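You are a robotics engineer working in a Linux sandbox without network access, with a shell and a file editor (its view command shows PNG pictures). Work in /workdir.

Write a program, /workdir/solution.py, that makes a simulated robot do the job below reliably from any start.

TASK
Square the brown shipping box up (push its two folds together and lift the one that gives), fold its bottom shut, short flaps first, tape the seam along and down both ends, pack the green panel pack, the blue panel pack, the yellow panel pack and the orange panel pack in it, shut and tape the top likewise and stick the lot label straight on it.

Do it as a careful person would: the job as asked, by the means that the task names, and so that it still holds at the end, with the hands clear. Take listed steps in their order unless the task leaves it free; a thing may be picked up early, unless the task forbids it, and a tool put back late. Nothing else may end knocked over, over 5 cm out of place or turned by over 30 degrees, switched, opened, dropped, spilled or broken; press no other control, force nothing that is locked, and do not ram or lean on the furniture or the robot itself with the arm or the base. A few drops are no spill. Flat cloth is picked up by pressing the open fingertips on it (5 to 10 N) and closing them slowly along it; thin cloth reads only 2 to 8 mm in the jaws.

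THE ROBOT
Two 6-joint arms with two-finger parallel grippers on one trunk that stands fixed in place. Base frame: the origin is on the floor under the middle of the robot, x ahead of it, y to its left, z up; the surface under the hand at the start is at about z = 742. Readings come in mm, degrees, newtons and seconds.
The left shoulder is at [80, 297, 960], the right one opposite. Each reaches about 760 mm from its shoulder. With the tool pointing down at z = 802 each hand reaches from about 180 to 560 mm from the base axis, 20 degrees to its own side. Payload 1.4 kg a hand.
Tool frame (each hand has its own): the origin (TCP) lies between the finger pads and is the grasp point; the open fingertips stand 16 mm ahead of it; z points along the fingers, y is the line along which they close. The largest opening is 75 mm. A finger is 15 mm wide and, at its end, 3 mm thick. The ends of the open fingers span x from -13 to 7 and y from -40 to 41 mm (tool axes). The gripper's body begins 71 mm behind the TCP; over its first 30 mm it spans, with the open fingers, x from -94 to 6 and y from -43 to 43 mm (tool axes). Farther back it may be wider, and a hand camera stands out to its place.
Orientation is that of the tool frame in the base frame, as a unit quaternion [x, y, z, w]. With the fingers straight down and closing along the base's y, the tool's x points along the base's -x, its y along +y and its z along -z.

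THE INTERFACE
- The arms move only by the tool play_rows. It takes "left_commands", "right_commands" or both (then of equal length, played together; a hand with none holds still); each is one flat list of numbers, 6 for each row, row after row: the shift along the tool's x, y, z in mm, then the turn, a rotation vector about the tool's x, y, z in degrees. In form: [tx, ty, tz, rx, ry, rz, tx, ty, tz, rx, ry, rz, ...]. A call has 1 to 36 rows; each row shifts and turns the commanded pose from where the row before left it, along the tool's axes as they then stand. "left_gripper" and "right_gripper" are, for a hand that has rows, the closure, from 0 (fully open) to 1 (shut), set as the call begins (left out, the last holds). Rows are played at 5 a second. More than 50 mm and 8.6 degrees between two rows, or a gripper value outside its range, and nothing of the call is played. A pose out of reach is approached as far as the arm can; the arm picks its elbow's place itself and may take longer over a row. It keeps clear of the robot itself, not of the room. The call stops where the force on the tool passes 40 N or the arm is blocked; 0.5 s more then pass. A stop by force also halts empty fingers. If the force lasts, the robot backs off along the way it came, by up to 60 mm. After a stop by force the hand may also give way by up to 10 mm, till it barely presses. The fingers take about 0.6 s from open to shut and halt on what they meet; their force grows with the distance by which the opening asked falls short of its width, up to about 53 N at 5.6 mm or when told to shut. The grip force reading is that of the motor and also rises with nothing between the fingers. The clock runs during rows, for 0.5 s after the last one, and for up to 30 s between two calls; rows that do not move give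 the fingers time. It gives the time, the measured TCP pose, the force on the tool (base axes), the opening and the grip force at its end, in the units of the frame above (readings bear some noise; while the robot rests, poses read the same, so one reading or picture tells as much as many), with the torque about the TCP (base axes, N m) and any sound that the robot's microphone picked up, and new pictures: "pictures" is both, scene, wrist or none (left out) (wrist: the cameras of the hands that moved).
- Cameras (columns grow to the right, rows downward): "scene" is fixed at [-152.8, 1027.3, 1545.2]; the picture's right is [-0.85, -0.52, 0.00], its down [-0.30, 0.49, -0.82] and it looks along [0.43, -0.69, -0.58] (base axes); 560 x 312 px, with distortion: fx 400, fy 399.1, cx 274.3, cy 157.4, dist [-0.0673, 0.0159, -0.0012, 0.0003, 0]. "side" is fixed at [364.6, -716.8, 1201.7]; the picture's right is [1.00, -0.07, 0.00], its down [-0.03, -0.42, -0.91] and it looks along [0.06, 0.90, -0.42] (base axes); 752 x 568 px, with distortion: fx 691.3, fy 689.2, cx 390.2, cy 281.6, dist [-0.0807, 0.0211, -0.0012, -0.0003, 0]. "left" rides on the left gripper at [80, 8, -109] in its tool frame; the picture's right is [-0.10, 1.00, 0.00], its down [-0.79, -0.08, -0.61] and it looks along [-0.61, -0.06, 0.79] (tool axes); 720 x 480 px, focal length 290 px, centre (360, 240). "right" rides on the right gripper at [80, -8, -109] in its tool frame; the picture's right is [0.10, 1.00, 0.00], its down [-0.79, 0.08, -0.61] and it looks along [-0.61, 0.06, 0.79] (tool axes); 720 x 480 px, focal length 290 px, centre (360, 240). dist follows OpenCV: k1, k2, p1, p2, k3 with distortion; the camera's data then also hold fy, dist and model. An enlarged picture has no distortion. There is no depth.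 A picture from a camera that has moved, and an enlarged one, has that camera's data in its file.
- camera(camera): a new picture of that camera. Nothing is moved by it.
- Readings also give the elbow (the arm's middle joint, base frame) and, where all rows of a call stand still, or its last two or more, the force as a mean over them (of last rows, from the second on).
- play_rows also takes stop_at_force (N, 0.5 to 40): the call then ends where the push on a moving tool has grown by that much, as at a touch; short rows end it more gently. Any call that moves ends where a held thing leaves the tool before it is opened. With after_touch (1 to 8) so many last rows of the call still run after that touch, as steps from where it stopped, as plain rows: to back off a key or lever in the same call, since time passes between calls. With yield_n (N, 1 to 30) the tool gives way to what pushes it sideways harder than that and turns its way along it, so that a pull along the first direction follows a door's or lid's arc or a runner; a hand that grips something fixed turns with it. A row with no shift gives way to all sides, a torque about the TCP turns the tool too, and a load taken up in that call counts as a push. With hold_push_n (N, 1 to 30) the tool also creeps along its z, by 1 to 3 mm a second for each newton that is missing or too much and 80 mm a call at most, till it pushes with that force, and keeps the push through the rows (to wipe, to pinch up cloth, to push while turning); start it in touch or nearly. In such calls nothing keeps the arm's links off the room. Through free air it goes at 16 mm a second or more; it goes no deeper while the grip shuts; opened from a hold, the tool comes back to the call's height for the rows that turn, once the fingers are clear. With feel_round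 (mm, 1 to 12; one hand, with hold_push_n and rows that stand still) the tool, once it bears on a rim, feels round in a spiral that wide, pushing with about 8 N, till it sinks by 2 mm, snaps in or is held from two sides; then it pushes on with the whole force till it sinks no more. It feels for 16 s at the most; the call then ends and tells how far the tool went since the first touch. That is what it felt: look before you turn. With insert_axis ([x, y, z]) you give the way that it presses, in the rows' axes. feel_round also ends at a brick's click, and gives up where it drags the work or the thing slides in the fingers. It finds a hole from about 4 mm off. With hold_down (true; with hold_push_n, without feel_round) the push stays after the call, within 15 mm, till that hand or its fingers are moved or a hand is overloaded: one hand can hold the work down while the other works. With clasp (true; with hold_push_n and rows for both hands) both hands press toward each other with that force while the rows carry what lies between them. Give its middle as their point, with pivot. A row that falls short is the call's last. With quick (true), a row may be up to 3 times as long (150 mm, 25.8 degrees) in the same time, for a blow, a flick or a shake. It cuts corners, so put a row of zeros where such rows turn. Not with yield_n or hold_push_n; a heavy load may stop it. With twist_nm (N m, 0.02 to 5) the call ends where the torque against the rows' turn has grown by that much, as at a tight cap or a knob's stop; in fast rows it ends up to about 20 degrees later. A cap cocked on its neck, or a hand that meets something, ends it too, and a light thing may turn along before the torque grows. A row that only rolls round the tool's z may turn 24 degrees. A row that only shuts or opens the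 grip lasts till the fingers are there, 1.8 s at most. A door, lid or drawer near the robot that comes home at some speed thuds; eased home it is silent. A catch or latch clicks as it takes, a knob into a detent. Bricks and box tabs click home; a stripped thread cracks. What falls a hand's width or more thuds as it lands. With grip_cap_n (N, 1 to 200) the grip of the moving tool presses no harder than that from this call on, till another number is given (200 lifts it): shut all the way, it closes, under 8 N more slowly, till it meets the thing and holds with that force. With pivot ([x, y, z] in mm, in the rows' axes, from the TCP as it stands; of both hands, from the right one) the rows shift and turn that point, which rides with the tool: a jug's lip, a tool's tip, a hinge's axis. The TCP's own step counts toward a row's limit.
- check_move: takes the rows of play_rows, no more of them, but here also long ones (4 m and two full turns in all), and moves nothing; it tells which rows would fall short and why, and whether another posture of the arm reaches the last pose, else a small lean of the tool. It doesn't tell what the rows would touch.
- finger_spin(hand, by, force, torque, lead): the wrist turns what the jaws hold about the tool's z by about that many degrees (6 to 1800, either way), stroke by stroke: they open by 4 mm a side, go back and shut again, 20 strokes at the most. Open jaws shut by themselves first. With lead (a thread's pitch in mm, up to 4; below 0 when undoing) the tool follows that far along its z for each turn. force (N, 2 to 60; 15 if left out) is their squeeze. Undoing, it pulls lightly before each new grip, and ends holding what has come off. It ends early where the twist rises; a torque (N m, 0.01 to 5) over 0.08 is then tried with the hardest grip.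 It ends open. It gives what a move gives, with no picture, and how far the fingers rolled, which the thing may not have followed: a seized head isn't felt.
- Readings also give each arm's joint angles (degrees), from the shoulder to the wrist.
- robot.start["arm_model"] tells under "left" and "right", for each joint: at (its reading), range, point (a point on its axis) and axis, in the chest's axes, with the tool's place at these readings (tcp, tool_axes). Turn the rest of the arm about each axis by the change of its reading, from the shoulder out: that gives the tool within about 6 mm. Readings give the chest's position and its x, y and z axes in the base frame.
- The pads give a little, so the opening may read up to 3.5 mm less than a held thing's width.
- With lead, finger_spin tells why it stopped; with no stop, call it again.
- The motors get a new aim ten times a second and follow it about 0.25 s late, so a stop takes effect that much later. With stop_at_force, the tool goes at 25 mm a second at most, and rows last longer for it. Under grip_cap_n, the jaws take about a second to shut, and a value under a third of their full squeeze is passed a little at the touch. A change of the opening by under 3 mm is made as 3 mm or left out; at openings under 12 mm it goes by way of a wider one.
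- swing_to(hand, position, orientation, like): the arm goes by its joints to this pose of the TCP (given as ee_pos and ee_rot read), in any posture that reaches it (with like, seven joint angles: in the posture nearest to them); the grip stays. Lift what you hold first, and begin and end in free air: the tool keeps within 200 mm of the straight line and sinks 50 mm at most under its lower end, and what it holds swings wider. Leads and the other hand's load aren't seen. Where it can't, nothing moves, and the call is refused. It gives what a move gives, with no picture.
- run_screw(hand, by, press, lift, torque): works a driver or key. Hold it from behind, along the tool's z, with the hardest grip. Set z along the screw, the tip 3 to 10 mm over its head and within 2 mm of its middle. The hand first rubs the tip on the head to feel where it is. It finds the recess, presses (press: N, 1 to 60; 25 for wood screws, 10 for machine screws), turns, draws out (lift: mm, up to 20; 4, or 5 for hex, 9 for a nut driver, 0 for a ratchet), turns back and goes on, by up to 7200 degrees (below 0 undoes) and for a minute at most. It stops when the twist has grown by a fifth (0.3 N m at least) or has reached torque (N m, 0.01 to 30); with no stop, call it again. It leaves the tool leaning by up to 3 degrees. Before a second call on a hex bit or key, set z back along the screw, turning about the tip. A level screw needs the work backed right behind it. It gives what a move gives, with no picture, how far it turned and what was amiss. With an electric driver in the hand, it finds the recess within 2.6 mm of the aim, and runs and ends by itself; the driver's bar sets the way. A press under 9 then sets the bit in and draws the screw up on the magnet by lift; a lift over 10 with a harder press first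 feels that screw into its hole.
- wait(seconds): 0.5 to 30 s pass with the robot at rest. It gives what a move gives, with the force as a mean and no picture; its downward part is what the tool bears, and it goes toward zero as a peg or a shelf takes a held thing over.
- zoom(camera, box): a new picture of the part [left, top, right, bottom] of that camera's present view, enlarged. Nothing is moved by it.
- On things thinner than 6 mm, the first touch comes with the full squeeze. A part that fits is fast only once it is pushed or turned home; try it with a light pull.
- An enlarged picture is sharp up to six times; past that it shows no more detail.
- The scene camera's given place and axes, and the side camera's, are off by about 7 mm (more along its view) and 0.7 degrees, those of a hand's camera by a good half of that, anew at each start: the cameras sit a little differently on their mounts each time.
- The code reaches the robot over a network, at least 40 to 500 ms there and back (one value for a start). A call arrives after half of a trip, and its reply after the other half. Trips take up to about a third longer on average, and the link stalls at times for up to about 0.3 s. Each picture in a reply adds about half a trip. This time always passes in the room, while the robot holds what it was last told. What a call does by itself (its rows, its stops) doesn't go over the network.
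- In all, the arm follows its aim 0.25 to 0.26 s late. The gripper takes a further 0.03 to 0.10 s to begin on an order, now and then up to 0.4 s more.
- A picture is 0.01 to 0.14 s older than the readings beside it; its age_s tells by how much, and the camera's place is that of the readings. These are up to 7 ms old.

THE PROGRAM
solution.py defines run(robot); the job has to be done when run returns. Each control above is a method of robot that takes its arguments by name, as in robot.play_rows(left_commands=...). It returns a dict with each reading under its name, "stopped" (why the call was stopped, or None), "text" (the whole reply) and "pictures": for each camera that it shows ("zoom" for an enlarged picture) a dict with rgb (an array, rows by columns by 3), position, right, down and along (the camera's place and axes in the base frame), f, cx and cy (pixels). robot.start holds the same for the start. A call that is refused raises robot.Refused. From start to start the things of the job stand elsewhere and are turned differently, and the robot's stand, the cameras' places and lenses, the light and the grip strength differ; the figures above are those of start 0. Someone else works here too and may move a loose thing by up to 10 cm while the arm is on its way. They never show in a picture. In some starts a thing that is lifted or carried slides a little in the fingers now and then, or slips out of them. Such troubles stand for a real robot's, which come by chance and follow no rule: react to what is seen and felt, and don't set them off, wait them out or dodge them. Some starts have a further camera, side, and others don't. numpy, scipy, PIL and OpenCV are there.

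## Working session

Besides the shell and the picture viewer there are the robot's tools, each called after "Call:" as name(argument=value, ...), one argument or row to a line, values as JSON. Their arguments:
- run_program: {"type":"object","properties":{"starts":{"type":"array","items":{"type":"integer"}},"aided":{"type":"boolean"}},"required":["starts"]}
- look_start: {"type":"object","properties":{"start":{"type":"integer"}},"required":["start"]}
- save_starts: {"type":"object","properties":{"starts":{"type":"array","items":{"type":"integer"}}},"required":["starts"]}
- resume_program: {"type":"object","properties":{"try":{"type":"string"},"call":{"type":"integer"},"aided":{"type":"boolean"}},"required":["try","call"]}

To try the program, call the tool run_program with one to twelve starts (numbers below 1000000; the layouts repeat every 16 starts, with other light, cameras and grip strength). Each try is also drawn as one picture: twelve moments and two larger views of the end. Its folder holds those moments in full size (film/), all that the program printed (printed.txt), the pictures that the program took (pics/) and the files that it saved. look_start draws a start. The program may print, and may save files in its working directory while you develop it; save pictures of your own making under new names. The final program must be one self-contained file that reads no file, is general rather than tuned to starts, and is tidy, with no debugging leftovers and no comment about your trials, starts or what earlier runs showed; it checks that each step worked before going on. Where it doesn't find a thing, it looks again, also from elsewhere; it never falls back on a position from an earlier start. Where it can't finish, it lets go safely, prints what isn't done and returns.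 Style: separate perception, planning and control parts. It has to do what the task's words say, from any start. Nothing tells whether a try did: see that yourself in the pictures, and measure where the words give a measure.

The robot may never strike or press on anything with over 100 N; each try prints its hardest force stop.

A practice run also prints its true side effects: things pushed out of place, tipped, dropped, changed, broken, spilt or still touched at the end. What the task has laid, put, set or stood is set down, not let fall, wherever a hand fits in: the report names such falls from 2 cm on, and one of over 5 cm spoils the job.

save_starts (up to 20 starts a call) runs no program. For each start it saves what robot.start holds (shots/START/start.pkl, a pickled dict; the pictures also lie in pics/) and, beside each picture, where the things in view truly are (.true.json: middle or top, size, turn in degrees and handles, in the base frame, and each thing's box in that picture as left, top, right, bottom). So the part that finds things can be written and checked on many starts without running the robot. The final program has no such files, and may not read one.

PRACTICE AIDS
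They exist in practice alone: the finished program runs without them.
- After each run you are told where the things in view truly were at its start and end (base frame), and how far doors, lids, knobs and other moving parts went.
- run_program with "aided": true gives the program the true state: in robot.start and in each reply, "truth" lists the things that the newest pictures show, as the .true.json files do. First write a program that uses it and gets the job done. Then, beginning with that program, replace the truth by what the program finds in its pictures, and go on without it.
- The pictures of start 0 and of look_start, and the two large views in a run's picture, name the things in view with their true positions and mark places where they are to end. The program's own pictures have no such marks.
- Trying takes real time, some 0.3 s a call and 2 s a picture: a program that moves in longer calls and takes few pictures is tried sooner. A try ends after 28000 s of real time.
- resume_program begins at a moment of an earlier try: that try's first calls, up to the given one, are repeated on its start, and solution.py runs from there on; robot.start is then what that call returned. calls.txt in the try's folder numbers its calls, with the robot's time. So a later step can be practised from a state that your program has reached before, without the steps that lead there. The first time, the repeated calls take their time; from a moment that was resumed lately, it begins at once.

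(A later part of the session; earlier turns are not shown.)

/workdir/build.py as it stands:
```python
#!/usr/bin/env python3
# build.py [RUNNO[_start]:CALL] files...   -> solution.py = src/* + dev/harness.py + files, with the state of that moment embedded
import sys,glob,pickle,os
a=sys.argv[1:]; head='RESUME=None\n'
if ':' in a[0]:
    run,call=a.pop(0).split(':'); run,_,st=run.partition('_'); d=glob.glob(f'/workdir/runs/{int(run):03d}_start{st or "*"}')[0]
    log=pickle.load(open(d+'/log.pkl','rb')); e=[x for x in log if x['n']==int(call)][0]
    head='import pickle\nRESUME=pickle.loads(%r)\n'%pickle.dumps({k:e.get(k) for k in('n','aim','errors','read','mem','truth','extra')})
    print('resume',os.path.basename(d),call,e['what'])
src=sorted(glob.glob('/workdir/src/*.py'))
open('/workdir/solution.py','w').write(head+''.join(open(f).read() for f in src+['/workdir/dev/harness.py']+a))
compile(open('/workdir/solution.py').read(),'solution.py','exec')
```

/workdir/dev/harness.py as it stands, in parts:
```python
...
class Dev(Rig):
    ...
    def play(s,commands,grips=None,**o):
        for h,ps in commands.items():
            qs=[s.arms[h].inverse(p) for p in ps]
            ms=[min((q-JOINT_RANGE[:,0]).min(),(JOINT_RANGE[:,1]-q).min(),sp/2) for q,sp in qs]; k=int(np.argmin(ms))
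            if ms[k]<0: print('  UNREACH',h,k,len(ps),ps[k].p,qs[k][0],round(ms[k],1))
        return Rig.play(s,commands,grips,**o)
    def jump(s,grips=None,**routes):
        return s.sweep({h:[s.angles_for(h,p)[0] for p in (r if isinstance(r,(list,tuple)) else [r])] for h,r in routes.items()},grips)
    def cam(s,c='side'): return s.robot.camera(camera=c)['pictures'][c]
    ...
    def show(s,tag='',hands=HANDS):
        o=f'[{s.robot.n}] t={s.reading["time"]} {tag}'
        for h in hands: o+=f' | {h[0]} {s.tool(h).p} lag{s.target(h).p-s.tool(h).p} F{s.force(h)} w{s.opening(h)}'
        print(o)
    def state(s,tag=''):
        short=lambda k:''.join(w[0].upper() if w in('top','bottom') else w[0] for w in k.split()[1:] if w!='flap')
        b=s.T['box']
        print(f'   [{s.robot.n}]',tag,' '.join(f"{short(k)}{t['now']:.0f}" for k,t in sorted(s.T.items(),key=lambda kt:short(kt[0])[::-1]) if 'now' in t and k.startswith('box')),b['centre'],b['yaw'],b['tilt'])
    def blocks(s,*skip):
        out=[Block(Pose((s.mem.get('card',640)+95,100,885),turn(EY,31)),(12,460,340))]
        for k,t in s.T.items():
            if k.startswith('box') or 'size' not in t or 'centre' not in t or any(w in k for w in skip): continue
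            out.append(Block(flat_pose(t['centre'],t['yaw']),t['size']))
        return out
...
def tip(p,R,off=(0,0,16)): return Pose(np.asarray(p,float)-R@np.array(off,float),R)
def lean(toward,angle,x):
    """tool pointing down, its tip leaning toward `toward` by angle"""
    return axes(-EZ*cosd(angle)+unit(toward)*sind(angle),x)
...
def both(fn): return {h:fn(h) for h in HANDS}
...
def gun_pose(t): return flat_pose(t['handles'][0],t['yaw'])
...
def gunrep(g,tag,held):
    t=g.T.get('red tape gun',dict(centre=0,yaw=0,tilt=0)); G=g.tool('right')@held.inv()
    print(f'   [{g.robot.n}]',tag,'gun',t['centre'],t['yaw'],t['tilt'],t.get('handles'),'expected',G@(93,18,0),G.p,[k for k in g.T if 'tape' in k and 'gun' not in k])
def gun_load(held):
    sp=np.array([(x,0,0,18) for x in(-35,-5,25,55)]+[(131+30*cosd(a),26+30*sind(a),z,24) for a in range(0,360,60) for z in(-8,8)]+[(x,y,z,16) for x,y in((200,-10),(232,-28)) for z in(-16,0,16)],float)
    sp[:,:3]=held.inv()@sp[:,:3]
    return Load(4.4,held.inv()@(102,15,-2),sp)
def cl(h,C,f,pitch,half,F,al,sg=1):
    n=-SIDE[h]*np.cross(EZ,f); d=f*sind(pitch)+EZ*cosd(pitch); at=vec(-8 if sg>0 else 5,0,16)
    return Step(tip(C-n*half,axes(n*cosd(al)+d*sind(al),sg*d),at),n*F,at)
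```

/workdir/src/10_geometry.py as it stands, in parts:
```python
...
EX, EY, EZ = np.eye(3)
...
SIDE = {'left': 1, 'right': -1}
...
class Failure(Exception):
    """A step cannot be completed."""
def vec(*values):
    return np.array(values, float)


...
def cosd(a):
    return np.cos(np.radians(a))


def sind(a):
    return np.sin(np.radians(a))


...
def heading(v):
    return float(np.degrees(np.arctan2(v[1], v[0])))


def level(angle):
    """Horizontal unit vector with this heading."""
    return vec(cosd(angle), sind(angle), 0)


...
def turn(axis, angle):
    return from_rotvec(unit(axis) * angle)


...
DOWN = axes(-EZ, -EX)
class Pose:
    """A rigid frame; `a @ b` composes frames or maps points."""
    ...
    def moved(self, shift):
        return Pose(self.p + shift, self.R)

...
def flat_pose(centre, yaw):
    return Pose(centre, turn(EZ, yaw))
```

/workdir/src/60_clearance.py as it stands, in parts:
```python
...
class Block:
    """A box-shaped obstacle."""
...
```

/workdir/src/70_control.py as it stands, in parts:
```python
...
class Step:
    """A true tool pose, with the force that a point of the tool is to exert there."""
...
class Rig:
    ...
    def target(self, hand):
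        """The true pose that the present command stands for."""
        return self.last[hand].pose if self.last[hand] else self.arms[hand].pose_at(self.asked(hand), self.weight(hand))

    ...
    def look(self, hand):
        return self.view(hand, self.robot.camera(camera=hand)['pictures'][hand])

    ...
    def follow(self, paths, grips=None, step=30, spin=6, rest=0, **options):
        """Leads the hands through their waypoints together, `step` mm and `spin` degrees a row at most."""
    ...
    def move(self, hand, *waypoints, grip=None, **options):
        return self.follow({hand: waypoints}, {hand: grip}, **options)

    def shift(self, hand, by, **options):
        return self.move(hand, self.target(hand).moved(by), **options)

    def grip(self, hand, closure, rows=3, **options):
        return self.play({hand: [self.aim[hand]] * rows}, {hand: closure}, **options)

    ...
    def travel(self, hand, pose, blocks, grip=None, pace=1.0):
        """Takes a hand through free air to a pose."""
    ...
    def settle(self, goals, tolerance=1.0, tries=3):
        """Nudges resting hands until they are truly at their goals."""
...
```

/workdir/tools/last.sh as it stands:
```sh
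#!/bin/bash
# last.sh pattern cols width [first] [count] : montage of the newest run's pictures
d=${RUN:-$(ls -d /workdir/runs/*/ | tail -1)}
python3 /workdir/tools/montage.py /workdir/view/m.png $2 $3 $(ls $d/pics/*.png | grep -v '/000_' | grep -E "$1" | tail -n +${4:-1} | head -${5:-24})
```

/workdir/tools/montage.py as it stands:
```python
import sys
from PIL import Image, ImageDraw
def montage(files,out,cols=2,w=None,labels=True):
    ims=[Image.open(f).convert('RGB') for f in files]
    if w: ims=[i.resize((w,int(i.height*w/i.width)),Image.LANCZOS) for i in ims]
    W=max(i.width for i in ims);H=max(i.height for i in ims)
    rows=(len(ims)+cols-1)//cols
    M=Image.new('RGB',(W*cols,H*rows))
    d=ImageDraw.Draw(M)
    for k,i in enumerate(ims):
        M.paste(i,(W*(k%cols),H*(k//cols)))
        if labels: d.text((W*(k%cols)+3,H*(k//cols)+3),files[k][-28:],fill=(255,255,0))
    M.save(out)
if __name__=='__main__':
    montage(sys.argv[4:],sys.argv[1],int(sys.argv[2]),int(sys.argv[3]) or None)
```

Call:
resume_program(
  try="011_start0",
  call=23,
  aided=true,
)

```text
start 0: the program ran to its end; ended at 74 s after 15 calls; force stops 0; side effects: none; picture: runs/033_start0/film.png
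truly, at the start (base frame, mm): brown shipping box middle [430.0, 105.0, 744.0], turned -94.0 degrees; green panel pack middle [298.0, 418.0, 760.0], turned -43.0 degrees; brown shipping box inside top [385.0, 108.0, 820.0], turned -94.0 degrees; blue panel pack middle [335.0, 299.0, 760.0], turned 27.0 degrees; yellow panel pack middle [322.0, -218.0, 761.0], turned -16.0 degrees; orange panel pack middle [494.0, -202.0, 760.0], turned 10.0 degrees; lot label middle [397.0, 425.0, 815.0], turned -84.0 degrees; brown shipping box back bottom flap middle [330.0, -38.0, 753.0], turned to 0.0 degrees (shut 90.0, open 0.0); brown shipping box right bottom flap middle [331.0, -73.0, 746.0], turned to -0.0 degrees (shut 90.0, open 0.0); brown shipping box back wall middle [418.0, -45.0, 753.0], turned to 178.0 degrees (shut 90.0, open 0.0); brown shipping box right wall middle [415.0, -80.0, 746.0], turned to 2.0 degrees (shut 90.0, open 0.0); brown shipping box front bottom flap middle [341.0, 112.0, 744.0], turned to 0.0 degrees (shut 90.0, open 0.0); brown shipping box left bottom flap middle [348.0, 147.0, 750.0], turned to 0.0 degrees (shut 90.0, open 0.0); brown shipping box left wall middle [433.0, 140.0, 750.0], turned to 2.0 degrees (shut 90.0, open 0.0); brown shipping box back top flap middle [507.0, -52.0, 753.0], turned to 0.0 degrees (shut 90.0, open 0.0); label feeder middle [434.0, 429.0, 777.0], turned -84.0 degrees
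truly, at the end (base frame, mm): brown shipping box middle [321.0, 2.0, 868.0], turned -88.0 degrees; green panel pack middle [298.0, 418.0, 760.0], turned -43.0 degrees; blue panel pack middle [335.0, 299.0, 760.0], turned 27.0 degrees; yellow panel pack middle [322.0, -218.0, 761.0], turned -16.0 degrees; orange panel pack middle [494.0, -202.0, 760.0], turned 10.0 degrees; lot label middle [397.0, 425.0, 815.0], turned -84.0 degrees; brown shipping box right wall middle [401.0, -110.0, 868.0], turned to 87.8 degrees (shut 90.0, open 0.0); brown shipping box left wall middle [394.0, 113.0, 868.0], turned to 87.8 degrees (shut 90.0, open 0.0); brown shipping box right top flap middle [401.0, -110.0, 784.0], turned to 0.0 degrees (shut 90.0, open 0.0); brown shipping box left bottom flap middle [394.0, 113.0, 953.0], turned to -0.0 degrees (shut 90.0, open 0.0); brown shipping box right bottom flap middle [401.0, -110.0, 953.0], turned to 0.2 degrees (shut 90.0, open 0.0); brown shipping box left top flap middle [394.0, 113.0, 784.0], turned to -0.0 degrees (shut 90.0, open 0.0); brown shipping box back wall middle [474.0, 1.0, 868.0], turned to 92.2 degrees (shut 90.0, open 0.0); brown shipping box back top flap middle [474.0, 1.0, 780.0], turned to 0.1 degrees (shut 90.0, open 0.0); brown shipping box back bottom flap middle [474.0, 1.0, 957.0], turned to 0.0 degrees (shut 90.0, open 0.0); brown shipping box front top flap middle [321.0, 2.0, 780.0], turned to 0.4 degrees (shut 90.0, open 0.0)
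truly, parts that move: brown shipping box back bottom flap turns from 90 (shut) to 0 (open) degrees: 0 at the start, 0 to 0 on the way, 0 at the end; brown shipping box right bottom flap turns from 90 (shut) to 0 (open) degrees: -0 at the start, -0 to 0.2 on the way, 0.2 at the end; brown shipping box back wall turns from 90 (shut) to 0 (open) degrees: 178 at the start, 88.2 to 178 on the way, 92.2 at the end; brown shipping box right wall turns from 90 (shut) to 0 (open) degrees: 2 at the start, 2 to 91.8 on the way, 87.8 at the end; brown shipping box front bottom flap turns from 90 (shut) to 0 (open) degrees: 0 at the start, 0 to 0 on the way, 0 at the end; brown shipping box left bottom flap turns from 90 (shut) to 0 (open) degrees: 0 at the start, 0 to 0 on the way, -0 at the end; brown shipping box left wall turns from 90 (shut) to 0 (open) degrees: 2 at the start, 2 to 91.8 on the way, 87.8 at the end; brown shipping box back top flap turns from 90 (shut) to 0 (open) degrees: 0 at the start, 0 to 0.1 on the way, 0.1 at the end
   [28] aligned bB0 fB0 lB-0 rB0 bT0 fT0 lT-0 rT0 bw93 lw87 rw87 [427.0, 6.0, 744.0] -88.0 0
  UNREACH right 16 19 [ 404.7 -119.9  851.4] [  4.4  45.2 147.7 -88.7  12.3 -83.3] -0.7
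   [30] clasped bB0 fB0 lB-0 rB0 bT0 fT0 lT-0 rT0 bw91 lw89 rw89 [427.0, 2.0, 744.0] -87.0 0
[30] t=63.6  | l [426.2 129.1 836.3] lag[ 3.4  1.4 -0.7] F[-0.2  6.8  0.6] w75.0 | r [ 428.4 -129.5  834.6] lag[ 1.2 -1.   1. ] F[-0.1 -6.1  0.7] w74.8
   [32] 45 bB0 fB0 lB-0 rB0 bT0 fT0 lT-0 rT0 bw92 lw88 rw88 [357.0, 3.0, 841.0] -87.0 45
[32] t=66.7  | l [422.7 128.9 904.4] lag[3.8 1.6 4.9] F[ 0.4  8.  -1.5] w75.0 | r [ 426.  -129.9  902.6] lag[ 0.5 -0.5  6.7] F[-0.1 -7.  -2.7] w74.8
   [34] 90 bB0 fB0 lB-0 rB0 bT0 fT0 lT-0 rT0 bw93 lw87 rw87 [320.0, 3.0, 881.0] -88.0 90
[34] t=69.5  | l [412.5 128.1 878.4] lag[3.1 2.4 0.5] F[-0.1  5.7 -1.1] w75.0 | r [ 415.9 -130.5  874.9] lag[-0.3 -0.   4. ] F[-3.  -3.4 -1.5] w74.8
   [36] down bB0 fB0 lB-0 rB0 bT0 fT0 lT-0 rT0 bw92 lw88 rw88 [321.0, 2.0, 873.0] -89.0 90
[36] t=71.2  | l [413.  129.3 867.2] lag[ 2.6  1.2 -3.3] F[-2.6  4.6  1.2] w75.0 | r [ 416.7 -129.6  869.1] lag[-1.1 -0.8 -5.2] F[ 0.5 -5.   1.9] w74.8
   [38] free bB0 fB0 lB-0 rB0 bT0 fT0 lT-0 rT0 bw92 lw88 rw88 [321.0, 2.0, 868.0] -88.0 90
{'name': 'brown shipping box', 'centre': [321.0, 2.0, 868.0], 'size': [220.0, 101.0, 4.0], 'yaw': -88.0, 'tilt': 90, 'foot_top_z': [818.0, 919.0]} {'name': 'brown shipping box inside', 'top': [397.0, 4.0, 913.0], 'size': [208.0, 138.0], 'yaw': -88.0}
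```

```bash
cd /workdir
cat >> dev/harness.py <<'E'
def stand(g):
    """standing box from the truth: origin on the mat under its middle, x = u (right), y = v (far)"""
    t=g.T['box']; c=np.array(t['centre']); u=level(t['yaw']); u*=-np.sign(u[1]); v=np.cross(EZ,u)
    side=1 if t['centre'][2]>830 else -1
    return flat_pose((*(c+side*76.5*v)[:2],742),heading(u))
E
cat > dev/e17.py <<'E'
def main(g):
    B=stand(g); C=B.p+EZ*126
    g.follow(both(lambda h:[cl(h,C,level(2),170,135,0,45),cl(h,C+EZ*10,level(2),170,113,2,45)]),step=10)
    g.follow(both(lambda h:[cl(h,C+EZ*10+vec(-15,-25,0)*a/35,level(a),170-SIDE[h]*a*0,113,2,45+a*.4) for a in range(5,36,5)]),step=10,spin=3)
    C=C+vec(-15,-25,0)
    g.follow(both(lambda h:[cl(h,C+EZ*10,level(35),170,135,0,59)]),step=10); g.cam(); g.state('turned')
    B=stand(g); u,v=B.R[:,0],B.R[:,1]; print(B.p,heading(u))
    def short(h,a,r=48,ln=None):
        n=SIDE[h]*u; ln=ln or np.interp(a,(0,135),(50,22))
        return tip(B.p-n*110+EZ*179+r*(EZ*cosd(a)+n*sind(a)),lean(n,ln,-n),(5,0,16))
    g.follow(both(lambda h:[short(h,-25,55)]),both(lambda h:1))
    for top in (90,115,135,150):
        g.follow(both(lambda h:[short(h,a) for a in range(-10 if top==90 else 40,top+1,5)]),step=10,rest=2); g.cam(); g.state(f'at {top}'); g.show()
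        g.follow(both(lambda h:[short(h,a) for a in range(top,19,-10)]),step=10); g.cam(); g.state('back')
E
./build.py 33:38 dev/e17.py; tools/dry.py 128 | grep -E 'UNR|EXC|dry|^\[ *-?[0-9]+\.'
```

```text
resume 033_start0 38 camera
[397.5   4.7 742. ] -88.0
dry time 117
```

Call:
resume_program(
  try="033_start0",
  call=38,
  aided=true,
)

```text
start 0: the program ran to its end; ended at 118 s after 21 calls; force stops 0; side effects: none; picture: runs/034_start0/film.png
truly, at the start (base frame, mm): brown shipping box middle [430.0, 105.0, 744.0], turned -94.0 degrees; green panel pack middle [298.0, 418.0, 760.0], turned -43.0 degrees; brown shipping box inside top [385.0, 108.0, 820.0], turned -94.0 degrees; blue panel pack middle [335.0, 299.0, 760.0], turned 27.0 degrees; yellow panel pack middle [322.0, -218.0, 761.0], turned -16.0 degrees; orange panel pack middle [494.0, -202.0, 760.0], turned 10.0 degrees; lot label middle [397.0, 425.0, 815.0], turned -84.0 degrees; brown shipping box back bottom flap middle [330.0, -38.0, 753.0], turned to 0.0 degrees (shut 90.0, open 0.0); brown shipping box right bottom flap middle [331.0, -73.0, 746.0], turned to -0.0 degrees (shut 90.0, open 0.0); brown shipping box back wall middle [418.0, -45.0, 753.0], turned to 178.0 degrees (shut 90.0, open 0.0); brown shipping box right wall middle [415.0, -80.0, 746.0], turned to 2.0 degrees (shut 90.0, open 0.0); brown shipping box front bottom flap middle [341.0, 112.0, 744.0], turned to 0.0 degrees (shut 90.0, open 0.0); brown shipping box left bottom flap middle [348.0, 147.0, 750.0], turned to 0.0 degrees (shut 90.0, open 0.0); brown shipping box left wall middle [433.0, 140.0, 750.0], turned to 2.0 degrees (shut 90.0, open 0.0); brown shipping box back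 top flap middle [507.0, -52.0, 753.0], turned to 0.0 degrees (shut 90.0, open 0.0); label feeder middle [434.0, 429.0, 777.0], turned -84.0 degrees
truly, at the end (base frame, mm): brown shipping box middle [323.0, -67.0, 868.0], turned -14.0 degrees; green panel pack middle [298.0, 418.0, 760.0], turned -43.0 degrees; blue panel pack middle [335.0, 299.0, 760.0], turned 27.0 degrees; yellow panel pack middle [322.0, -218.0, 761.0], turned -16.0 degrees; orange panel pack middle [494.0, -202.0, 760.0], turned 10.0 degrees; lot label middle [397.0, 425.0, 815.0], turned -84.0 degrees; brown shipping box right bottom flap middle [487.0, -41.0, 952.0], turned to 14.4 degrees (shut 90.0, open 0.0); brown shipping box left bottom flap middle [281.0, -1.0, 952.0], turned to 12.1 degrees (shut 90.0, open 0.0); brown shipping box right wall middle [493.0, -48.0, 868.0], turned to 49.7 degrees (shut 90.0, open 0.0); brown shipping box left wall middle [276.0, 6.0, 868.0], turned to 49.7 degrees (shut 90.0, open 0.0); brown shipping box back bottom flap middle [447.0, 30.0, 957.0], turned to -9.0 degrees (shut 90.0, open 0.0); brown shipping box back wall middle [445.0, 25.0, 868.0], turned to 130.3 degrees (shut 90.0, open 0.0); brown shipping box front bottom flap middle [322.0, -74.0, 956.0], turned to -9.9 degrees (shut 90.0, open 0.0); brown shipping box left top flap middle [277.0, 7.0, 783.0], turned to -0.0 degrees (shut 90.0, open 0.0); brown shipping box right top flap middle [493.0, -48.0, 783.0], turned to -0.4 degrees (shut 90.0, open 0.0); brown shipping box back top flap middle [446.0, 26.0, 780.0], turned to -0.9 degrees (shut 90.0, open 0.0)
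truly, parts that move: brown shipping box back bottom flap turns from 90 (shut) to 0 (open) degrees: 0 at the start, -23.1 to 0.1 on the way, -9 at the end; brown shipping box right bottom flap turns from 90 (shut) to 0 (open) degrees: -0 at the start, -0 to 34.5 on the way, 14.4 at the end; brown shipping box back wall turns from 90 (shut) to 0 (open) degrees: 178 at the start, 88.2 to 178 on the way, 130.3 at the end; brown shipping box right wall turns from 90 (shut) to 0 (open) degrees: 2 at the start, 2 to 91.8 on the way, 49.7 at the end; brown shipping box front bottom flap turns from 90 (shut) to 0 (open) degrees: 0 at the start, -23.6 to 0 on the way, -9.9 at the end; brown shipping box left bottom flap turns from 90 (shut) to 0 (open) degrees: 0 at the start, 0 to 29 on the way, 12.1 at the end; brown shipping box left wall turns from 90 (shut) to 0 (open) degrees: 2 at the start, 2 to 91.8 on the way, 49.7 at the end; brown shipping box back top flap turns from 90 (shut) to 0 (open) degrees: 0 at the start, -0.9 to 0.1 on the way, -0.9 at the end
   [42] turned bB0 fB-0 lB6 rB7 bT0 fT0 lT-0 rT0 bw102 lw78 rw78 [318.0, -68.0, 869.0] -49.0 90
[375.7 -17.8 742. ] -49.00000000000001
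  UNREACH right 3 4 [ 444.3 -129.9  977.3] [  11.4   64.3   13.8  129.    46.1 -128.4] -41.0
  UNREACH right 0 24 [ 443.2 -123.7  977.9] [  12.2   64.2   13.8  128.5   45.7 -127.5] -40.5
   [45] at 90 bB-6 fB-4 lB29 rB34 bT0 fT0 lT-0 rT-0 bw102 lw78 rw78 [306.0, -81.0, 868.0] -41.0 91
[45] t=88.6  | l [317.7  82.9 918.4] lag[ 14.7 -50.8  18.8] F[-9.3 12.2 26.5] w0.0 | r [499.3 -90.3 923.3] lag[-80.3  22.7  14. ] F[ 4.9 -5.3 10.9] w0.0
  UNREACH right 7 8 [439.7 -93.5 985. ] [  17.1   62.1   13.8  123.4   46.9 -119.4] -35.4
   [47] back bB-4 fB-3 lB12 rB16 bT0 fT0 lT-0 rT-0 bw113 lw67 rw67 [321.0, -84.0, 870.0] -24.0 90
  UNREACH right 0 19 [436.2 -86.7 982.2] [  18.7   53.7   30.   112.9   48.1 -116.6] -24.9
   [49] at 115 bB-23 fB-17 lB23 rB30 bT0 fT0 lT-0 rT-0 bw138 lw42 rw42 [322.0, -68.0, 868.0] -16.0 90
[49] t=95.7  | l [332.8  39.7 918.4] lag[-2.4 -5.4 -1.2] F[-12.4   8.6  27.1] w0.0 | r [489.2 -83.4 925.2] lag[-68.2  13.5  -8. ] F[ 0.9 -5.3 19.3] w0.0
  UNREACH right 9 10 [438.6 -89.6 984.5] [  17.9   57.5   22.6  117.8   47.5 -118. ] -29.8
   [51] back bB-9 fB-5 lB11 rB15 bT0 fT0 lT-0 rT-0 bw125 lw55 rw55 [323.0, -72.0, 868.0] -16.0 90
  UNREACH right 0 23 [434.7 -85.1 981.5] [  19.1   52.4   32.5  111.1   48.4 -115.9] -23.1
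   [53] at 135 bB-19 fB-24 lB25 rB20 bT0 fT0 lT-0 rT-0 bw157 lw23 rw23 [331.0, -46.0, 866.0] -7.0 88
[53] t=104.1  | l [344.6  28.9 902.8] lag[-19.6  11.8   1. ] F[-11.3   4.9  20.3] w0.0 | r [490.8 -81.7 920.2] lag[-64.3   5.4 -16.5] F[-0.9 -5.2 21.7] w0.0
  UNREACH right 11 12 [438.6 -89.6 984.5] [  17.9   57.5   22.6  117.8   47.5 -118. ] -29.8
   [55] back bB-9 fB-10 lB12 rB15 bT0 fT0 lT-0 rT-0 bw127 lw53 rw53 [332.0, -69.0, 868.0] -10.0 90
  UNREACH right 0 26 [434.7 -85.1 981.5] [  19.1   52.4   32.5  111.1   48.4 -115.9] -23.1
   [57] at 150 bB-20 fB-20 lB20 rB18 bT0 fT-22 lT-0 rT-0 bw166 lw14 rw14 [332.0, -42.0, 865.0] -2.0 87
[57] t=113.5  | l [350.4  22.5 898. ] lag[-32.   25.6  -1.9] F[-8.5  2.2 19.8] w0.0 | r [494.5 -73.8 917.2] lag[-61.4  -9.9 -21.1] F[-5.2 -3.8 20.1] w0.0
  UNREACH right 13 14 [439.7 -93.5 985. ] [  17.1   62.1   13.8  123.4   46.9 -119.4] -35.4
   [59] back bB-9 fB-10 lB12 rB14 bT0 fT-22 lT-0 rT-0 bw130 lw50 rw50 [323.0, -67.0, 868.0] -14.0 90
```

```bash
cd /workdir && ls runs/034_start0/pics/*.png | tail -12; tools/last.sh 'side' 3 620 1 3
```

```text
runs/034_start0/pics/052_side.png
runs/034_start0/pics/058_side.png
runs/034_start0/pics/062_side.png
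runs/034_start0/pics/064_side.png
runs/034_start0/pics/067_side.png
runs/034_start0/pics/069_side.png
runs/034_start0/pics/072_side.png
runs/034_start0/pics/074_side.png
runs/034_start0/pics/077_side.png
runs/034_start0/pics/079_side.png
```

View /workdir/view/m.png

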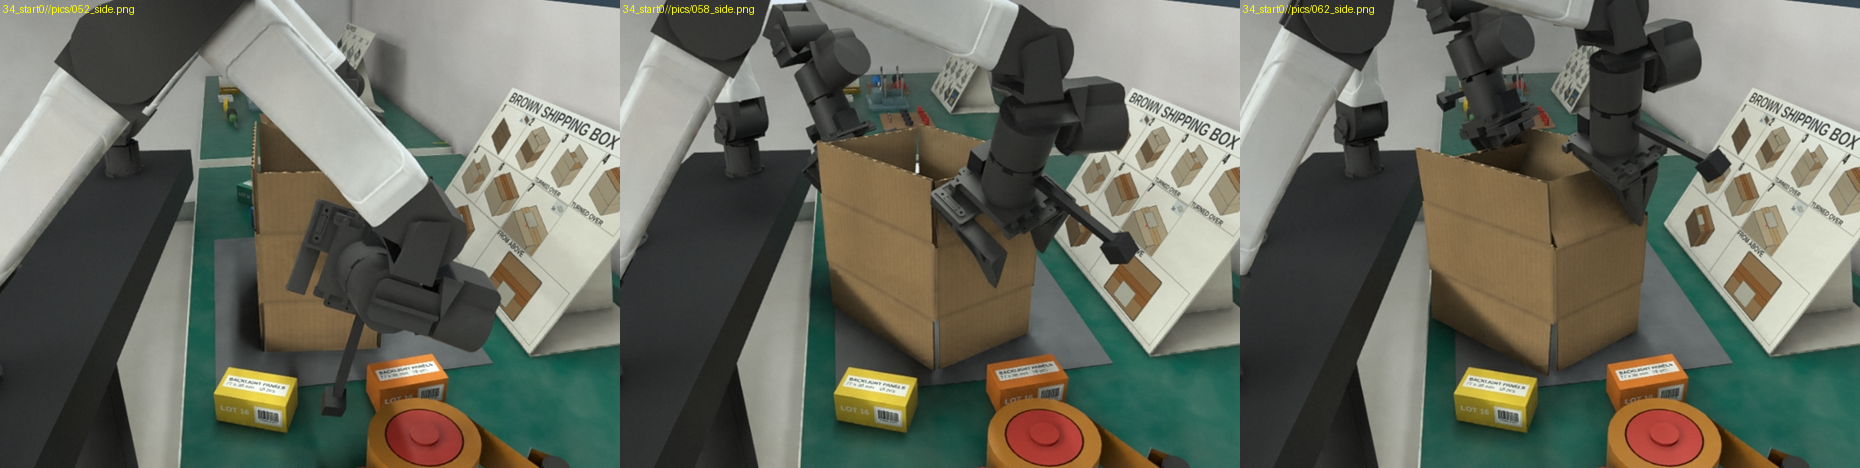

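```bash
cd /workdir && python3 - <<'E'
s=open('dev/harness.py').read()
s=s.replace("""print('  UNREACH',h,k,len(ps),ps[k].p,qs[k][0],round(ms[k],1))""","""print('  UNREACH',h,k,len(ps),ps[k].p,qs[k][0],round(ms[k],1))
            if ms[k]<-4 and type(s.robot.r).__name__!='Mock': raise Failure('unreachable')""")
open('dev/harness.py','w').write(s)
E
cat > dev/e17.py <<'E'
def main(g):
    B=stand(g); u,v=B.R[:,0],B.R[:,1]; print(B.p,heading(u))
    def short(h,a,r=46,ln=None):
        n=SIDE[h]*u; ln=ln or np.interp(a,(0,135),(55,25))
        return tip(B.p-n*110+EZ*179+r*(EZ*cosd(a)+n*sind(a)),lean(n,ln,-n),(5,0,16))
    g.follow(both(lambda h:[g.target(h).moved(EZ*60-SIDE[h]*u*15)]),both(lambda h:1))
    g.jump(**both(lambda h:short(h,-30,55)))
    a0=-10
    for top in (45,90,115,135,150):
        g.follow(both(lambda h:[short(h,a) for a in range(a0,top+1,5)]),step=10,rest=2); g.cam(); g.state(f'at {top}'); g.show()
        a0=max(-10,top-75)
        g.follow(both(lambda h:[short(h,a) for a in range(top,a0-1,-5)]),step=10); g.cam(); g.state('back')
E
./build.py 33:38 dev/e17.py; tools/dry.py 128 | grep -E 'UNR|EXC|dry|^\[ *-?[0-9]+\.'
```

```text
resume 033_start0 38 camera
[397.5   4.7 742. ] -88.0
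  UNREACH left 2 3 [423.2 172.7 936.2] [ -3.7  45.2  77.6  95.1  14.  -97.6] -7.1
  UNREACH left 0 5 [413.1 168.1 945.7] [ -2.   39.   81.3  88.8  18.1 -92.8] -0.8
dry time 120
```

```bash
cd /workdir && sed -i 's/g.follow(both(lambda h:\[g.target(h).moved(EZ\*60-SIDE\[h\]\*u\*15)\]),both(lambda h:1))/g.follow(both(lambda h:[cl(h,B.p+EZ*140,v,180,150,0,30)]),both(lambda h:1))/' dev/e17.py; ./build.py 33:38 dev/e17.py; tools/dry.py 128 | grep -E 'UNR|EXC|dry|^\[ *-?[0-9]+\.'
```

```text
resume 033_start0 38 camera
[397.5   4.7 742. ] -88.0
dry time 120
```

Call:
resume_program(
  try="033_start0",
  call=38,
  aided=true,
)

```text
start 0: the program ran to its end; ended at 122 s after 22 calls; force stops 0; side effects: lot carton left bottom is still touched; lot carton right bottom is still touched; picture: runs/035_start0/film.png
truly, at the start (base frame, mm): brown shipping box middle [430.0, 105.0, 744.0], turned -94.0 degrees; green panel pack middle [298.0, 418.0, 760.0], turned -43.0 degrees; brown shipping box inside top [385.0, 108.0, 820.0], turned -94.0 degrees; blue panel pack middle [335.0, 299.0, 760.0], turned 27.0 degrees; yellow panel pack middle [322.0, -218.0, 761.0], turned -16.0 degrees; orange panel pack middle [494.0, -202.0, 760.0], turned 10.0 degrees; lot label middle [397.0, 425.0, 815.0], turned -84.0 degrees; brown shipping box back bottom flap middle [330.0, -38.0, 753.0], turned to 0.0 degrees (shut 90.0, open 0.0); brown shipping box right bottom flap middle [331.0, -73.0, 746.0], turned to -0.0 degrees (shut 90.0, open 0.0); brown shipping box back wall middle [418.0, -45.0, 753.0], turned to 178.0 degrees (shut 90.0, open 0.0); brown shipping box right wall middle [415.0, -80.0, 746.0], turned to 2.0 degrees (shut 90.0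, open 0.0); brown shipping box front bottom flap middle [341.0, 112.0, 744.0], turned to 0.0 degrees (shut 90.0, open 0.0); brown shipping box left bottom flap middle [348.0, 147.0, 750.0], turned to 0.0 degrees (shut 90.0, open 0.0); brown shipping box left wall middle [433.0, 140.0, 750.0], turned to 2.0 degrees (shut 90.0, open 0.0); brown shipping box back top flap middle [507.0, -52.0, 753.0], turned to 0.0 degrees (shut 90.0, open 0.0); label feeder middle [434.0, 429.0, 777.0], turned -84.0 degrees
truly, at the end (base frame, mm): brown shipping box middle [322.0, 6.0, 868.0], turned -87.0 degrees; green panel pack middle [298.0, 418.0, 760.0], turned -43.0 degrees; blue panel pack middle [335.0, 299.0, 760.0], turned 27.0 degrees; yellow panel pack middle [322.0, -218.0, 761.0], turned -16.0 degrees; orange panel pack middle [494.0, -202.0, 760.0], turned 10.0 degrees; lot label middle [397.0, 425.0, 815.0], turned -84.0 degrees; brown shipping box right bottom flap middle [404.0, -69.0, 927.0], turned to 71.9 degrees (shut 90.0, open 0.0); brown shipping box left bottom flap middle [393.0, 82.0, 928.0], turned to 69.7 degrees (shut 90.0, open 0.0); brown shipping box right wall middle [404.0, -105.0, 868.0], turned to 87.4 degrees (shut 90.0, open 0.0); brown shipping box left wall middle [393.0, 118.0, 868.0], turned to 87.4 degrees (shut 90.0, open 0.0); brown shipping box front bottom flap middle [321.0, 6.0, 957.0], turned to -0.5 degrees (shut 90.0, open 0.0); brown shipping box back bottom flap middle [476.0, 7.0, 957.0], turned to -0.7 degrees (shut 90.0, open 0.0); brown shipping box back wall middle [475.0, 7.0, 868.0], turned to 92.6 degrees (shut 90.0, open 0.0); brown shipping box right top flap middle [404.0, -105.0, 784.0], turned to 0.0 degrees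 (shut 90.0, open 0.0); brown shipping box left top flap middle [393.0, 118.0, 784.0], turned to -0.0 degrees (shut 90.0, open 0.0); brown shipping box back top flap middle [475.0, 7.0, 780.0], turned to 1.2 degrees (shut 90.0, open 0.0)
truly, parts that move: brown shipping box back bottom flap turns from 90 (shut) to 0 (open) degrees: 0 at the start, -0.7 to 0 on the way, -0.7 at the end; brown shipping box right bottom flap turns from 90 (shut) to 0 (open) degrees: -0 at the start, -0 to 117.3 on the way, 71.9 at the end; brown shipping box back wall turns from 90 (shut) to 0 (open) degrees: 178 at the start, 92.2 to 178 on the way, 92.6 at the end; brown shipping box right wall turns from 90 (shut) to 0 (open) degrees: 2 at the start, 2 to 87.8 on the way, 87.4 at the end; brown shipping box front bottom flap turns from 90 (shut) to 0 (open) degrees: 0 at the start, -0.5 to 0 on the way, -0.5 at the end; brown shipping box left bottom flap turns from 90 (shut) to 0 (open) degrees: 0 at the start, 0 to 115.6 on the way, 69.7 at the end; brown shipping box left wall turns from 90 (shut) to 0 (open) degrees: 2 at the start, 2 to 87.8 on the way, 87.4 at the end; brown shipping box back top flap turns from 90 (shut) to 0 (open) degrees: 0 at the start, 0 to 2.7 on the way, 1.2 at the end
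[397.5   4.7 742. ] -88.0
   [42] at 45 bB0 fB0 lB30 rB33 bT0 fT0 lT-0 rT0 bw92 lw88 rw88 [321.0, 5.0, 868.0] -88.0 90
[42] t=80.7  | l [396.8 103.6 969.7] lag[ -2.3 -13.7  -1.3] F[-0.7  4.2  1.8] w0.0 | r [401.7 -92.5 968.3] lag[-1.3 12.   0. ] F[ 0.1 -4.3  2.2] w0.0
   [44] back bB0 fB0 lB13 rB14 bT0 fT0 lT-0 rT0 bw93 lw87 rw87 [319.0, 5.0, 868.0] -88.0 90
   [46] at 90 bB-0 fB-0 lB66 rB68 bT1 fT0 lT-0 rT0 bw93 lw87 rw87 [321.0, 6.0, 868.0] -87.0 90
[46] t=89.6  | l [395.6  74.4 951.7] lag[ -0.6  -0.7 -14.7] F[-2.   1.6  3.9] w0.0 | r [400.9 -66.7 949.2] lag[ -1.1   2.3 -12.2] F[-1.6 -2.4  4.2] w0.0
   [48] back bB-0 fB-0 lB33 rB34 bT1 fT0 lT-0 rT0 bw93 lw87 rw87 [319.0, 6.0, 868.0] -87.0 90
   [50] at 115 bB-1 fB-0 lB88 rB89 bT3 fT0 lT-0 rT0 bw93 lw87 rw87 [322.0, 6.0, 868.0] -87.0 90
[50] t=99.1  | l [395.5  67.8 933.1] lag[ -0.5   8.7 -15.1] F[-0.7 -0.   3.8] w0.0 | r [400.6 -57.9 932.2] lag[ -0.6  -9.2 -14.3] F[-1.6  0.   3.2] w0.0
   [52] back bB-1 fB-0 lB47 rB47 bT2 fT0 lT-0 rT0 bw93 lw87 rw87 [321.0, 6.0, 868.0] -87.0 90
   [54] at 135 bB-1 fB-0 lB103 rB106 bT2 fT-0 lT-0 rT0 bw93 lw87 rw87 [323.0, 6.0, 868.0] -87.0 90
[54] t=108.6  | l [395.7  69.8 920. ] lag[ -1.   14.5 -14.9] F[-1.1 -1.9  2.8] w0.0 | r [400.7 -60.6 917.2] lag[ -0.4 -14.4 -12.1] F[-0.9  1.2  3.2] w0.0
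   [56] back bB-1 fB-0 lB57 rB60 bT2 fT-0 lT-0 rT0 bw93 lw87 rw87 [323.0, 6.0, 868.0] -87.0 90
   [58] at 150 bB-1 fB-0 lB116 rB117 bT2 fT-0 lT-0 rT0 bw93 lw87 rw87 [323.0, 6.0, 868.0] -87.0 90
[58] t=117.8  | l [399.   77.4 910.6] lag[ -4.7  16.4 -12.9] F[ 1.1 -1.9  3.3] w0.0 | r [406.3 -67.9 910.1] lag[ -5.8 -16.6 -12.3] F[1.3 2.3 3.3] w0.0
   [60] back bB-1 fB-0 lB70 rB72 bT1 fT-0 lT-0 rT0 bw93 lw87 rw87 [322.0, 6.0, 868.0] -87.0 90
```

```bash
cd /workdir
cat dev/e11.py dev/e13.py
```

```text
def main(g):
    g.known(); G=flat_pose((361,-359,769),6); held=Pose((15,-1,0),DOWN)
    g.travel('right',G@Pose((170,40,130),turn(EZ,50)@DOWN),g.blocks(),grip=0); g.zoom_at('right',G@(200,-10,10),70); 
    g.travel('right',(G@held).moved(EZ*80),g.blocks()); g.look('right')
    g.move('right',G@held,step=15); g.settle({'right':G@held}); g.show(hands=['right'])
    g.grip('right',1); g.look('right'); g.show(hands=['right']); print(g.reading['right_grasp_force']); gunrep(g,'gripped',held)
    g.shift('right',EZ*50,step=8,rest=3); g.look('right'); g.cam(); g.show(hands=['right']); print(g.reading['right_moment']); gunrep(g,'lifted',held)
    g.robot.wait(seconds=3); g.look('right'); gunrep(g,'lifted',held)
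    G2=flat_pose((330,-540,769),45)
    g.move('right',(G2@held).moved(EZ*50),step=20); g.look('right'); gunrep(g,'moved',held)
    g.move('right',(G2@held).moved(EZ*3),step=8); g.show(hands=['right']); g.grip('right',.3); g.shift('right',EZ*90); g.look('right'); gunrep(g,'put',held)
    G=gun_pose(g.T['red tape gun']) if 'red tape gun' in g.T else G2; held=Pose((45,-1,0),turn(EZ,180)@DOWN)
    g.travel('right',(G@held).moved(EZ*80),g.blocks(),grip=0); g.look('right')
    g.move('right',G@held,step=15); g.settle({'right':G@held}); g.grip('right',1); g.look('right'); g.show(hands=['right']); gunrep(g,'gripped',held)
    g.shift('right',EZ*50,step=8,rest=3); g.look('right'); g.show(hands=['right']); print(g.reading['right_moment']); gunrep(g,'lifted',held)
    g.shift('right',EZ*130,step=15)
    W=lambda y,z,phi: gun_work((440,y,z),level(120),phi)@held
    g.jump(left=Pose((300,420,960),DOWN),right=W(-90,850,0)); g.look('right'); g.cam(); g.show(hands=['right']); gunrep(g,'work',held)
    g.zoom_at('side',(440,-90,860),70)
def main(g):
    held=Pose((45,-1,0),turn(EZ,180)@DOWN); t=level(150)
    roller=held.inv()@vec(234.5,-32,0); o=[vec(455,-110,0)]
    P=lambda s,z: o[0]+EZ*z+t*s
    W=lambda s,z,phi,push=(0,0,0): Step(gun_work(P(s,z),t,phi)@held,push,roller)
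    def rep(tag,s=None):
        T=g.tool('right'); G=T@held.inv(); r=T@roller-P(0,0)
        print(f'[{g.robot.n}]',tag,'roller s,lat,z',vec(r@t,r@np.cross(EZ,t),r[2]),'phi',round(np.degrees(np.arcsin(G.R[:,0]@t)),1),'F',g.force('right'))
        if s is not None: g.zoom_at('side',P(s,765),70)
    g.shift('left',EZ*60); g.jump(left=Pose((300,450,960),DOWN))
    for F,phi,at in ((7,40,(450,10)),(7,50,(450,10)),(7,0,(455,120)),(7,0,(535,-10))):
        o[0]=vec(*at,0)
        g.move('right',W(0,800,phi),W(0,763,phi),step=14)
        g.move('right',W(0,763,phi,-EZ*F),step=8,rest=6); rep(f'press {F} {phi}')
        g.move('right',W(45,763,phi,-EZ*F),step=6,rest=2); rep('60',25)
        g.move('right',W(45,763,phi),W(55,790,phi),step=8,rest=2); rep('air',30)
```

```bash
cd /workdir && cat > dev/e18.py <<'E'
def main(g):
    B=stand(g); u,v=B.R[:,0],B.R[:,1]; print(B.p,heading(u))
    g.follow(both(lambda h:[g.target(h).moved(EZ*60-SIDE[h]*u*30)])); g.cam(); g.state('short free')
    def long(h,a,r=55,F=0,s=0):
        n=SIDE[h]*u; w=-SIDE[h]*v; at=vec(3,0,16)
        return Step(tip(B.p-w*80+EZ*180-n*s+r*(EZ*cosd(a)+w*sind(a)),lean(n,52,-n),at),F*(w*cosd(a)-EZ*sind(a)),at)
    g.follow(both(lambda h:[long(h,-15,110,s=40).pose,long(h,-25,60).pose])); g.cam(); g.show()
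    g.follow(both(lambda h:[long(h,a,F=np.clip(a/6,0,5)) for a in range(-10,46,5)]),step=8,rest=2); g.cam(); g.state('45'); g.show()
    g.follow(both(lambda h:[long(h,a,F=np.clip(a/9,5,10)) for a in range(50,91,5)]),step=8,rest=2); g.cam(); g.state('90'); g.show()
    g.robot.wait(seconds=20); g.cam(); g.state('90'); g.show()
    g.follow(both(lambda h:[long(h,a,F=max(0,a-45)/5) for a in range(85,19,-5)]),step=8,rest=2); g.cam(); g.state('released')
    g.follow(both(lambda h:[long(h,15,100,s=60).pose])); g.robot.wait(seconds=10); g.cam(); g.state('later')
    g.jump(left=Pose((330,330,960),DOWN))
    box=Block(flat_pose(B.p+EZ*125,heading(u)),(235,165,250))
    G=flat_pose((361,-359,769),6); held=Pose((15,-1,0),DOWN)
    g.travel('right',(G@held).moved(EZ*80),g.blocks()+[box],grip=0)
    g.move('right',G@held,step=15); g.settle({'right':G@held}); g.grip('right',1); g.loads['right']=gun_load(held)
    g.shift('right',EZ*50,step=8)
    G=flat_pose((330,-540,769),45)
    g.move('right',(G@held).moved(EZ*50),step=20); g.move('right',(G@held).moved(EZ*1),step=8); g.loads['right']=None; g.shift('right',EZ*0); g.grip('right',.3); g.shift('right',EZ*90); g.look('right'); gunrep(g,'put',held)
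    G=gun_pose(g.T['red tape gun']) if 'red tape gun' in g.T else G; held=Pose((45,-1,0),turn(EZ,180)@DOWN)
    g.travel('right',(G@held).moved(EZ*80),g.blocks()+[box],grip=0)
    g.move('right',G@held,step=15); g.settle({'right':G@held}); g.grip('right',1); g.loads['right']=gun_load(held)
    g.shift('right',EZ*50,step=8); g.shift('right',EZ*130,step=15); g.look('right'); gunrep(g,'lifted',held)
E
./build.py 35:60 dev/e18.py; tools/dry.py 128 | grep -E 'UNR|EXC|dry|^\[ *-?[0-9]+\.'
```

```text
resume 035_start0 60 camera
[398.4  10.  742. ] -87.0
dry time 177
```

Call:
resume_program(
  try="035_start0",
  call=60,
  aided=true,
)

```text
start 0: the program ran to its end; ended at 216 s after 38 calls; force stops 0; side effects: lot gun is still touched; picture: runs/036_start0/film.png
truly, at the start (base frame, mm): brown shipping box middle [430.0, 105.0, 744.0], turned -94.0 degrees; green panel pack middle [298.0, 418.0, 760.0], turned -43.0 degrees; brown shipping box inside top [385.0, 108.0, 820.0], turned -94.0 degrees; blue panel pack middle [335.0, 299.0, 760.0], turned 27.0 degrees; yellow panel pack middle [322.0, -218.0, 761.0], turned -16.0 degrees; orange panel pack middle [494.0, -202.0, 760.0], turned 10.0 degrees; lot label middle [397.0, 425.0, 815.0], turned -84.0 degrees; brown shipping box back bottom flap middle [330.0, -38.0, 753.0], turned to 0.0 degrees (shut 90.0, open 0.0); brown shipping box right bottom flap middle [331.0, -73.0, 746.0], turned to -0.0 degrees (shut 90.0, open 0.0); brown shipping box back wall middle [418.0, -45.0, 753.0], turned to 178.0 degrees (shut 90.0, open 0.0); brown shipping box right wall middle [415.0, -80.0, 746.0], turned to 2.0 degrees (shut 90.0, open 0.0); brown shipping box front bottom flap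 middle [341.0, 112.0, 744.0], turned to 0.0 degrees (shut 90.0, open 0.0); brown shipping box left bottom flap middle [348.0, 147.0, 750.0], turned to 0.0 degrees (shut 90.0, open 0.0); brown shipping box left wall middle [433.0, 140.0, 750.0], turned to 2.0 degrees (shut 90.0, open 0.0); brown shipping box back top flap middle [507.0, -52.0, 753.0], turned to 0.0 degrees (shut 90.0, open 0.0); label feeder middle [434.0, 429.0, 777.0], turned -84.0 degrees
truly, at the end (base frame, mm): brown shipping box middle [337.0, -43.0, 868.0], turned -49.0 degrees; green panel pack middle [298.0, 418.0, 760.0], turned -43.0 degrees; blue panel pack middle [335.0, 299.0, 760.0], turned 27.0 degrees; yellow panel pack middle [322.0, -218.0, 761.0], turned -16.0 degrees; orange panel pack middle [494.0, -202.0, 760.0], turned 10.0 degrees; lot label middle [397.0, 425.0, 815.0], turned -84.0 degrees; red tape gun middle [382.0, -464.0, 944.0], turned 45.0 degrees; label feeder middle [434.0, 429.0, 777.0], turned -84.0 degrees; brown shipping box left wall middle [323.0, 92.0, 868.0], turned to 89.4 degrees (shut 90.0, open 0.0); brown shipping box left bottom flap middle [345.0, 66.0, 932.0], turned to 63.5 degrees (shut 90.0, open 0.0); brown shipping box left top flap middle [323.0, 92.0, 783.0], turned to 0.1 degrees (shut 90.0, open 0.0); brown shipping box back bottom flap middle [454.0, 56.0, 957.0], turned to 1.1 degrees (shut 90.0, open 0.0); brown shipping box back wall middle [454.0, 56.0, 868.0], turned to 90.6 degrees (shut 90.0, open 0.0); brown shipping box back top flap middle [450.0, 53.0, 779.0], turned to 8.3 degrees (shut 90.0, open 0.0); brown shipping box front bottom flap middle [337.0, -42.0, 957.0], turned to 1.4 degrees (shut 90.0, open 0.0); brown shipping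 box right bottom flap middle [446.0, -52.0, 931.0], turned to 64.7 degrees (shut 90.0, open 0.0)
truly, parts that move: brown shipping box back bottom flap turns from 90 (shut) to 0 (open) degrees: 0 at the start, -0.7 to 6.3 on the way, 1.1 at the end; brown shipping box right bottom flap turns from 90 (shut) to 0 (open) degrees: -0 at the start, -0 to 117.3 on the way, 64.7 at the end; brown shipping box back wall turns from 90 (shut) to 0 (open) degrees: 178 at the start, 90.1 to 178 on the way, 90.6 at the end; brown shipping box right wall turns from 90 (shut) to 0 (open) degrees: 2 at the start, 2 to 89.9 on the way, 89.4 at the end; brown shipping box front bottom flap turns from 90 (shut) to 0 (open) degrees: 0 at the start, -0.5 to 6.4 on the way, 1.4 at the end; brown shipping box left bottom flap turns from 90 (shut) to 0 (open) degrees: 0 at the start, 0 to 115.6 on the way, 63.5 at the end; brown shipping box left wall turns from 90 (shut) to 0 (open) degrees: 2 at the start, 2 to 89.9 on the way, 89.4 at the end; brown shipping box back top flap turns from 90 (shut) to 0 (open) degrees: 0 at the start, 0 to 19.6 on the way, 8.3 at the end
[398.4  10.  742. ] -87.0
   [62] short free bB-1 fB-0 lB64 rB65 bT1 fT0 lT-0 rT0 bw93 lw87 rw87 [322.0, 6.0, 868.0] -87.0 90
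[64] t=125.8  | l [502.9  25.4 985. ] lag[0.1 0.9 3.6] F[ 4.2 -0.6  1.8] w0.0 | r [292.9  -4.3 989.6] lag[ 0.8 -2.  -1.1] F[ 0.2 -1.5  1.2] w0.0
   [66] 45 bB6 fB6 lB64 rB65 bT3 fT-1 lT-0 rT0 bw90 lw90 rw90 [326.0, 4.0, 868.0] -86.0 90
[66] t=131.1  | l [476.7  33.1 989.7] lag[-37.8 -10.2 -16.6] F[11.3  2.   6.2] w0.0 | r [326.1  -5.8 987. ] lag[ 31.8   2.9 -13.9] F[-11.1  -5.8  11.3] w0.0
   [68] 90 bB6 fB6 lB64 rB65 bT20 fT-18 lT-0 rT0 bw90 lw90 rw90 [349.0, 6.0, 865.0] -86.0 90
[68] t=136.0  | l [500.3  35.7 983.8] lag[-77.5 -13.6 -49.6] F[ 6.4  3.5 15.7] w0.0 | r [341.6   2.6 972.3] lag[ 32.4  -4.6 -38.1] F[-9.9 -8.3 25.2] w0.0
   [70] 90 bB6 fB6 lB65 rB65 bT20 fT-18 lT0 rT0 bw90 lw90 rw90 [349.0, 6.0, 865.0] -86.0 90
[70] t=136.0  | l [500.3  35.7 983.8] lag[-77.5 -13.6 -49.6] F[ 6.4  3.5 15.7] w0.0 | r [341.6   2.6 972.3] lag[ 32.4  -4.6 -38.1] F[-9.9 -8.3 25.2] w0.0
   [72] released bB6 fB6 lB65 rB66 bT8 fT-7 lT0 rT0 bw90 lw90 rw90 [328.0, -5.0, 868.0] -82.0 90
   [75] later bB1 fB1 lB64 rB65 bT8 fT-7 lT0 rT-0 bw91 lw89 rw89 [337.0, -43.0, 868.0] -49.0 90
   [89] put gun [384.0, -463.0, 769.0] 45.0 0 [[330.0, -542.0, 769.0]] expected [ 378.9 -459.3  856.8] [ 325.7 -537.7  856.7] []
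   [98] lifted gun [382.0, -464.0, 944.0] 45.0 0 [[329.0, -543.0, 944.0]] expected [ 379.6 -462.9  942.8] [ 326.5 -541.3  943.4] []
```

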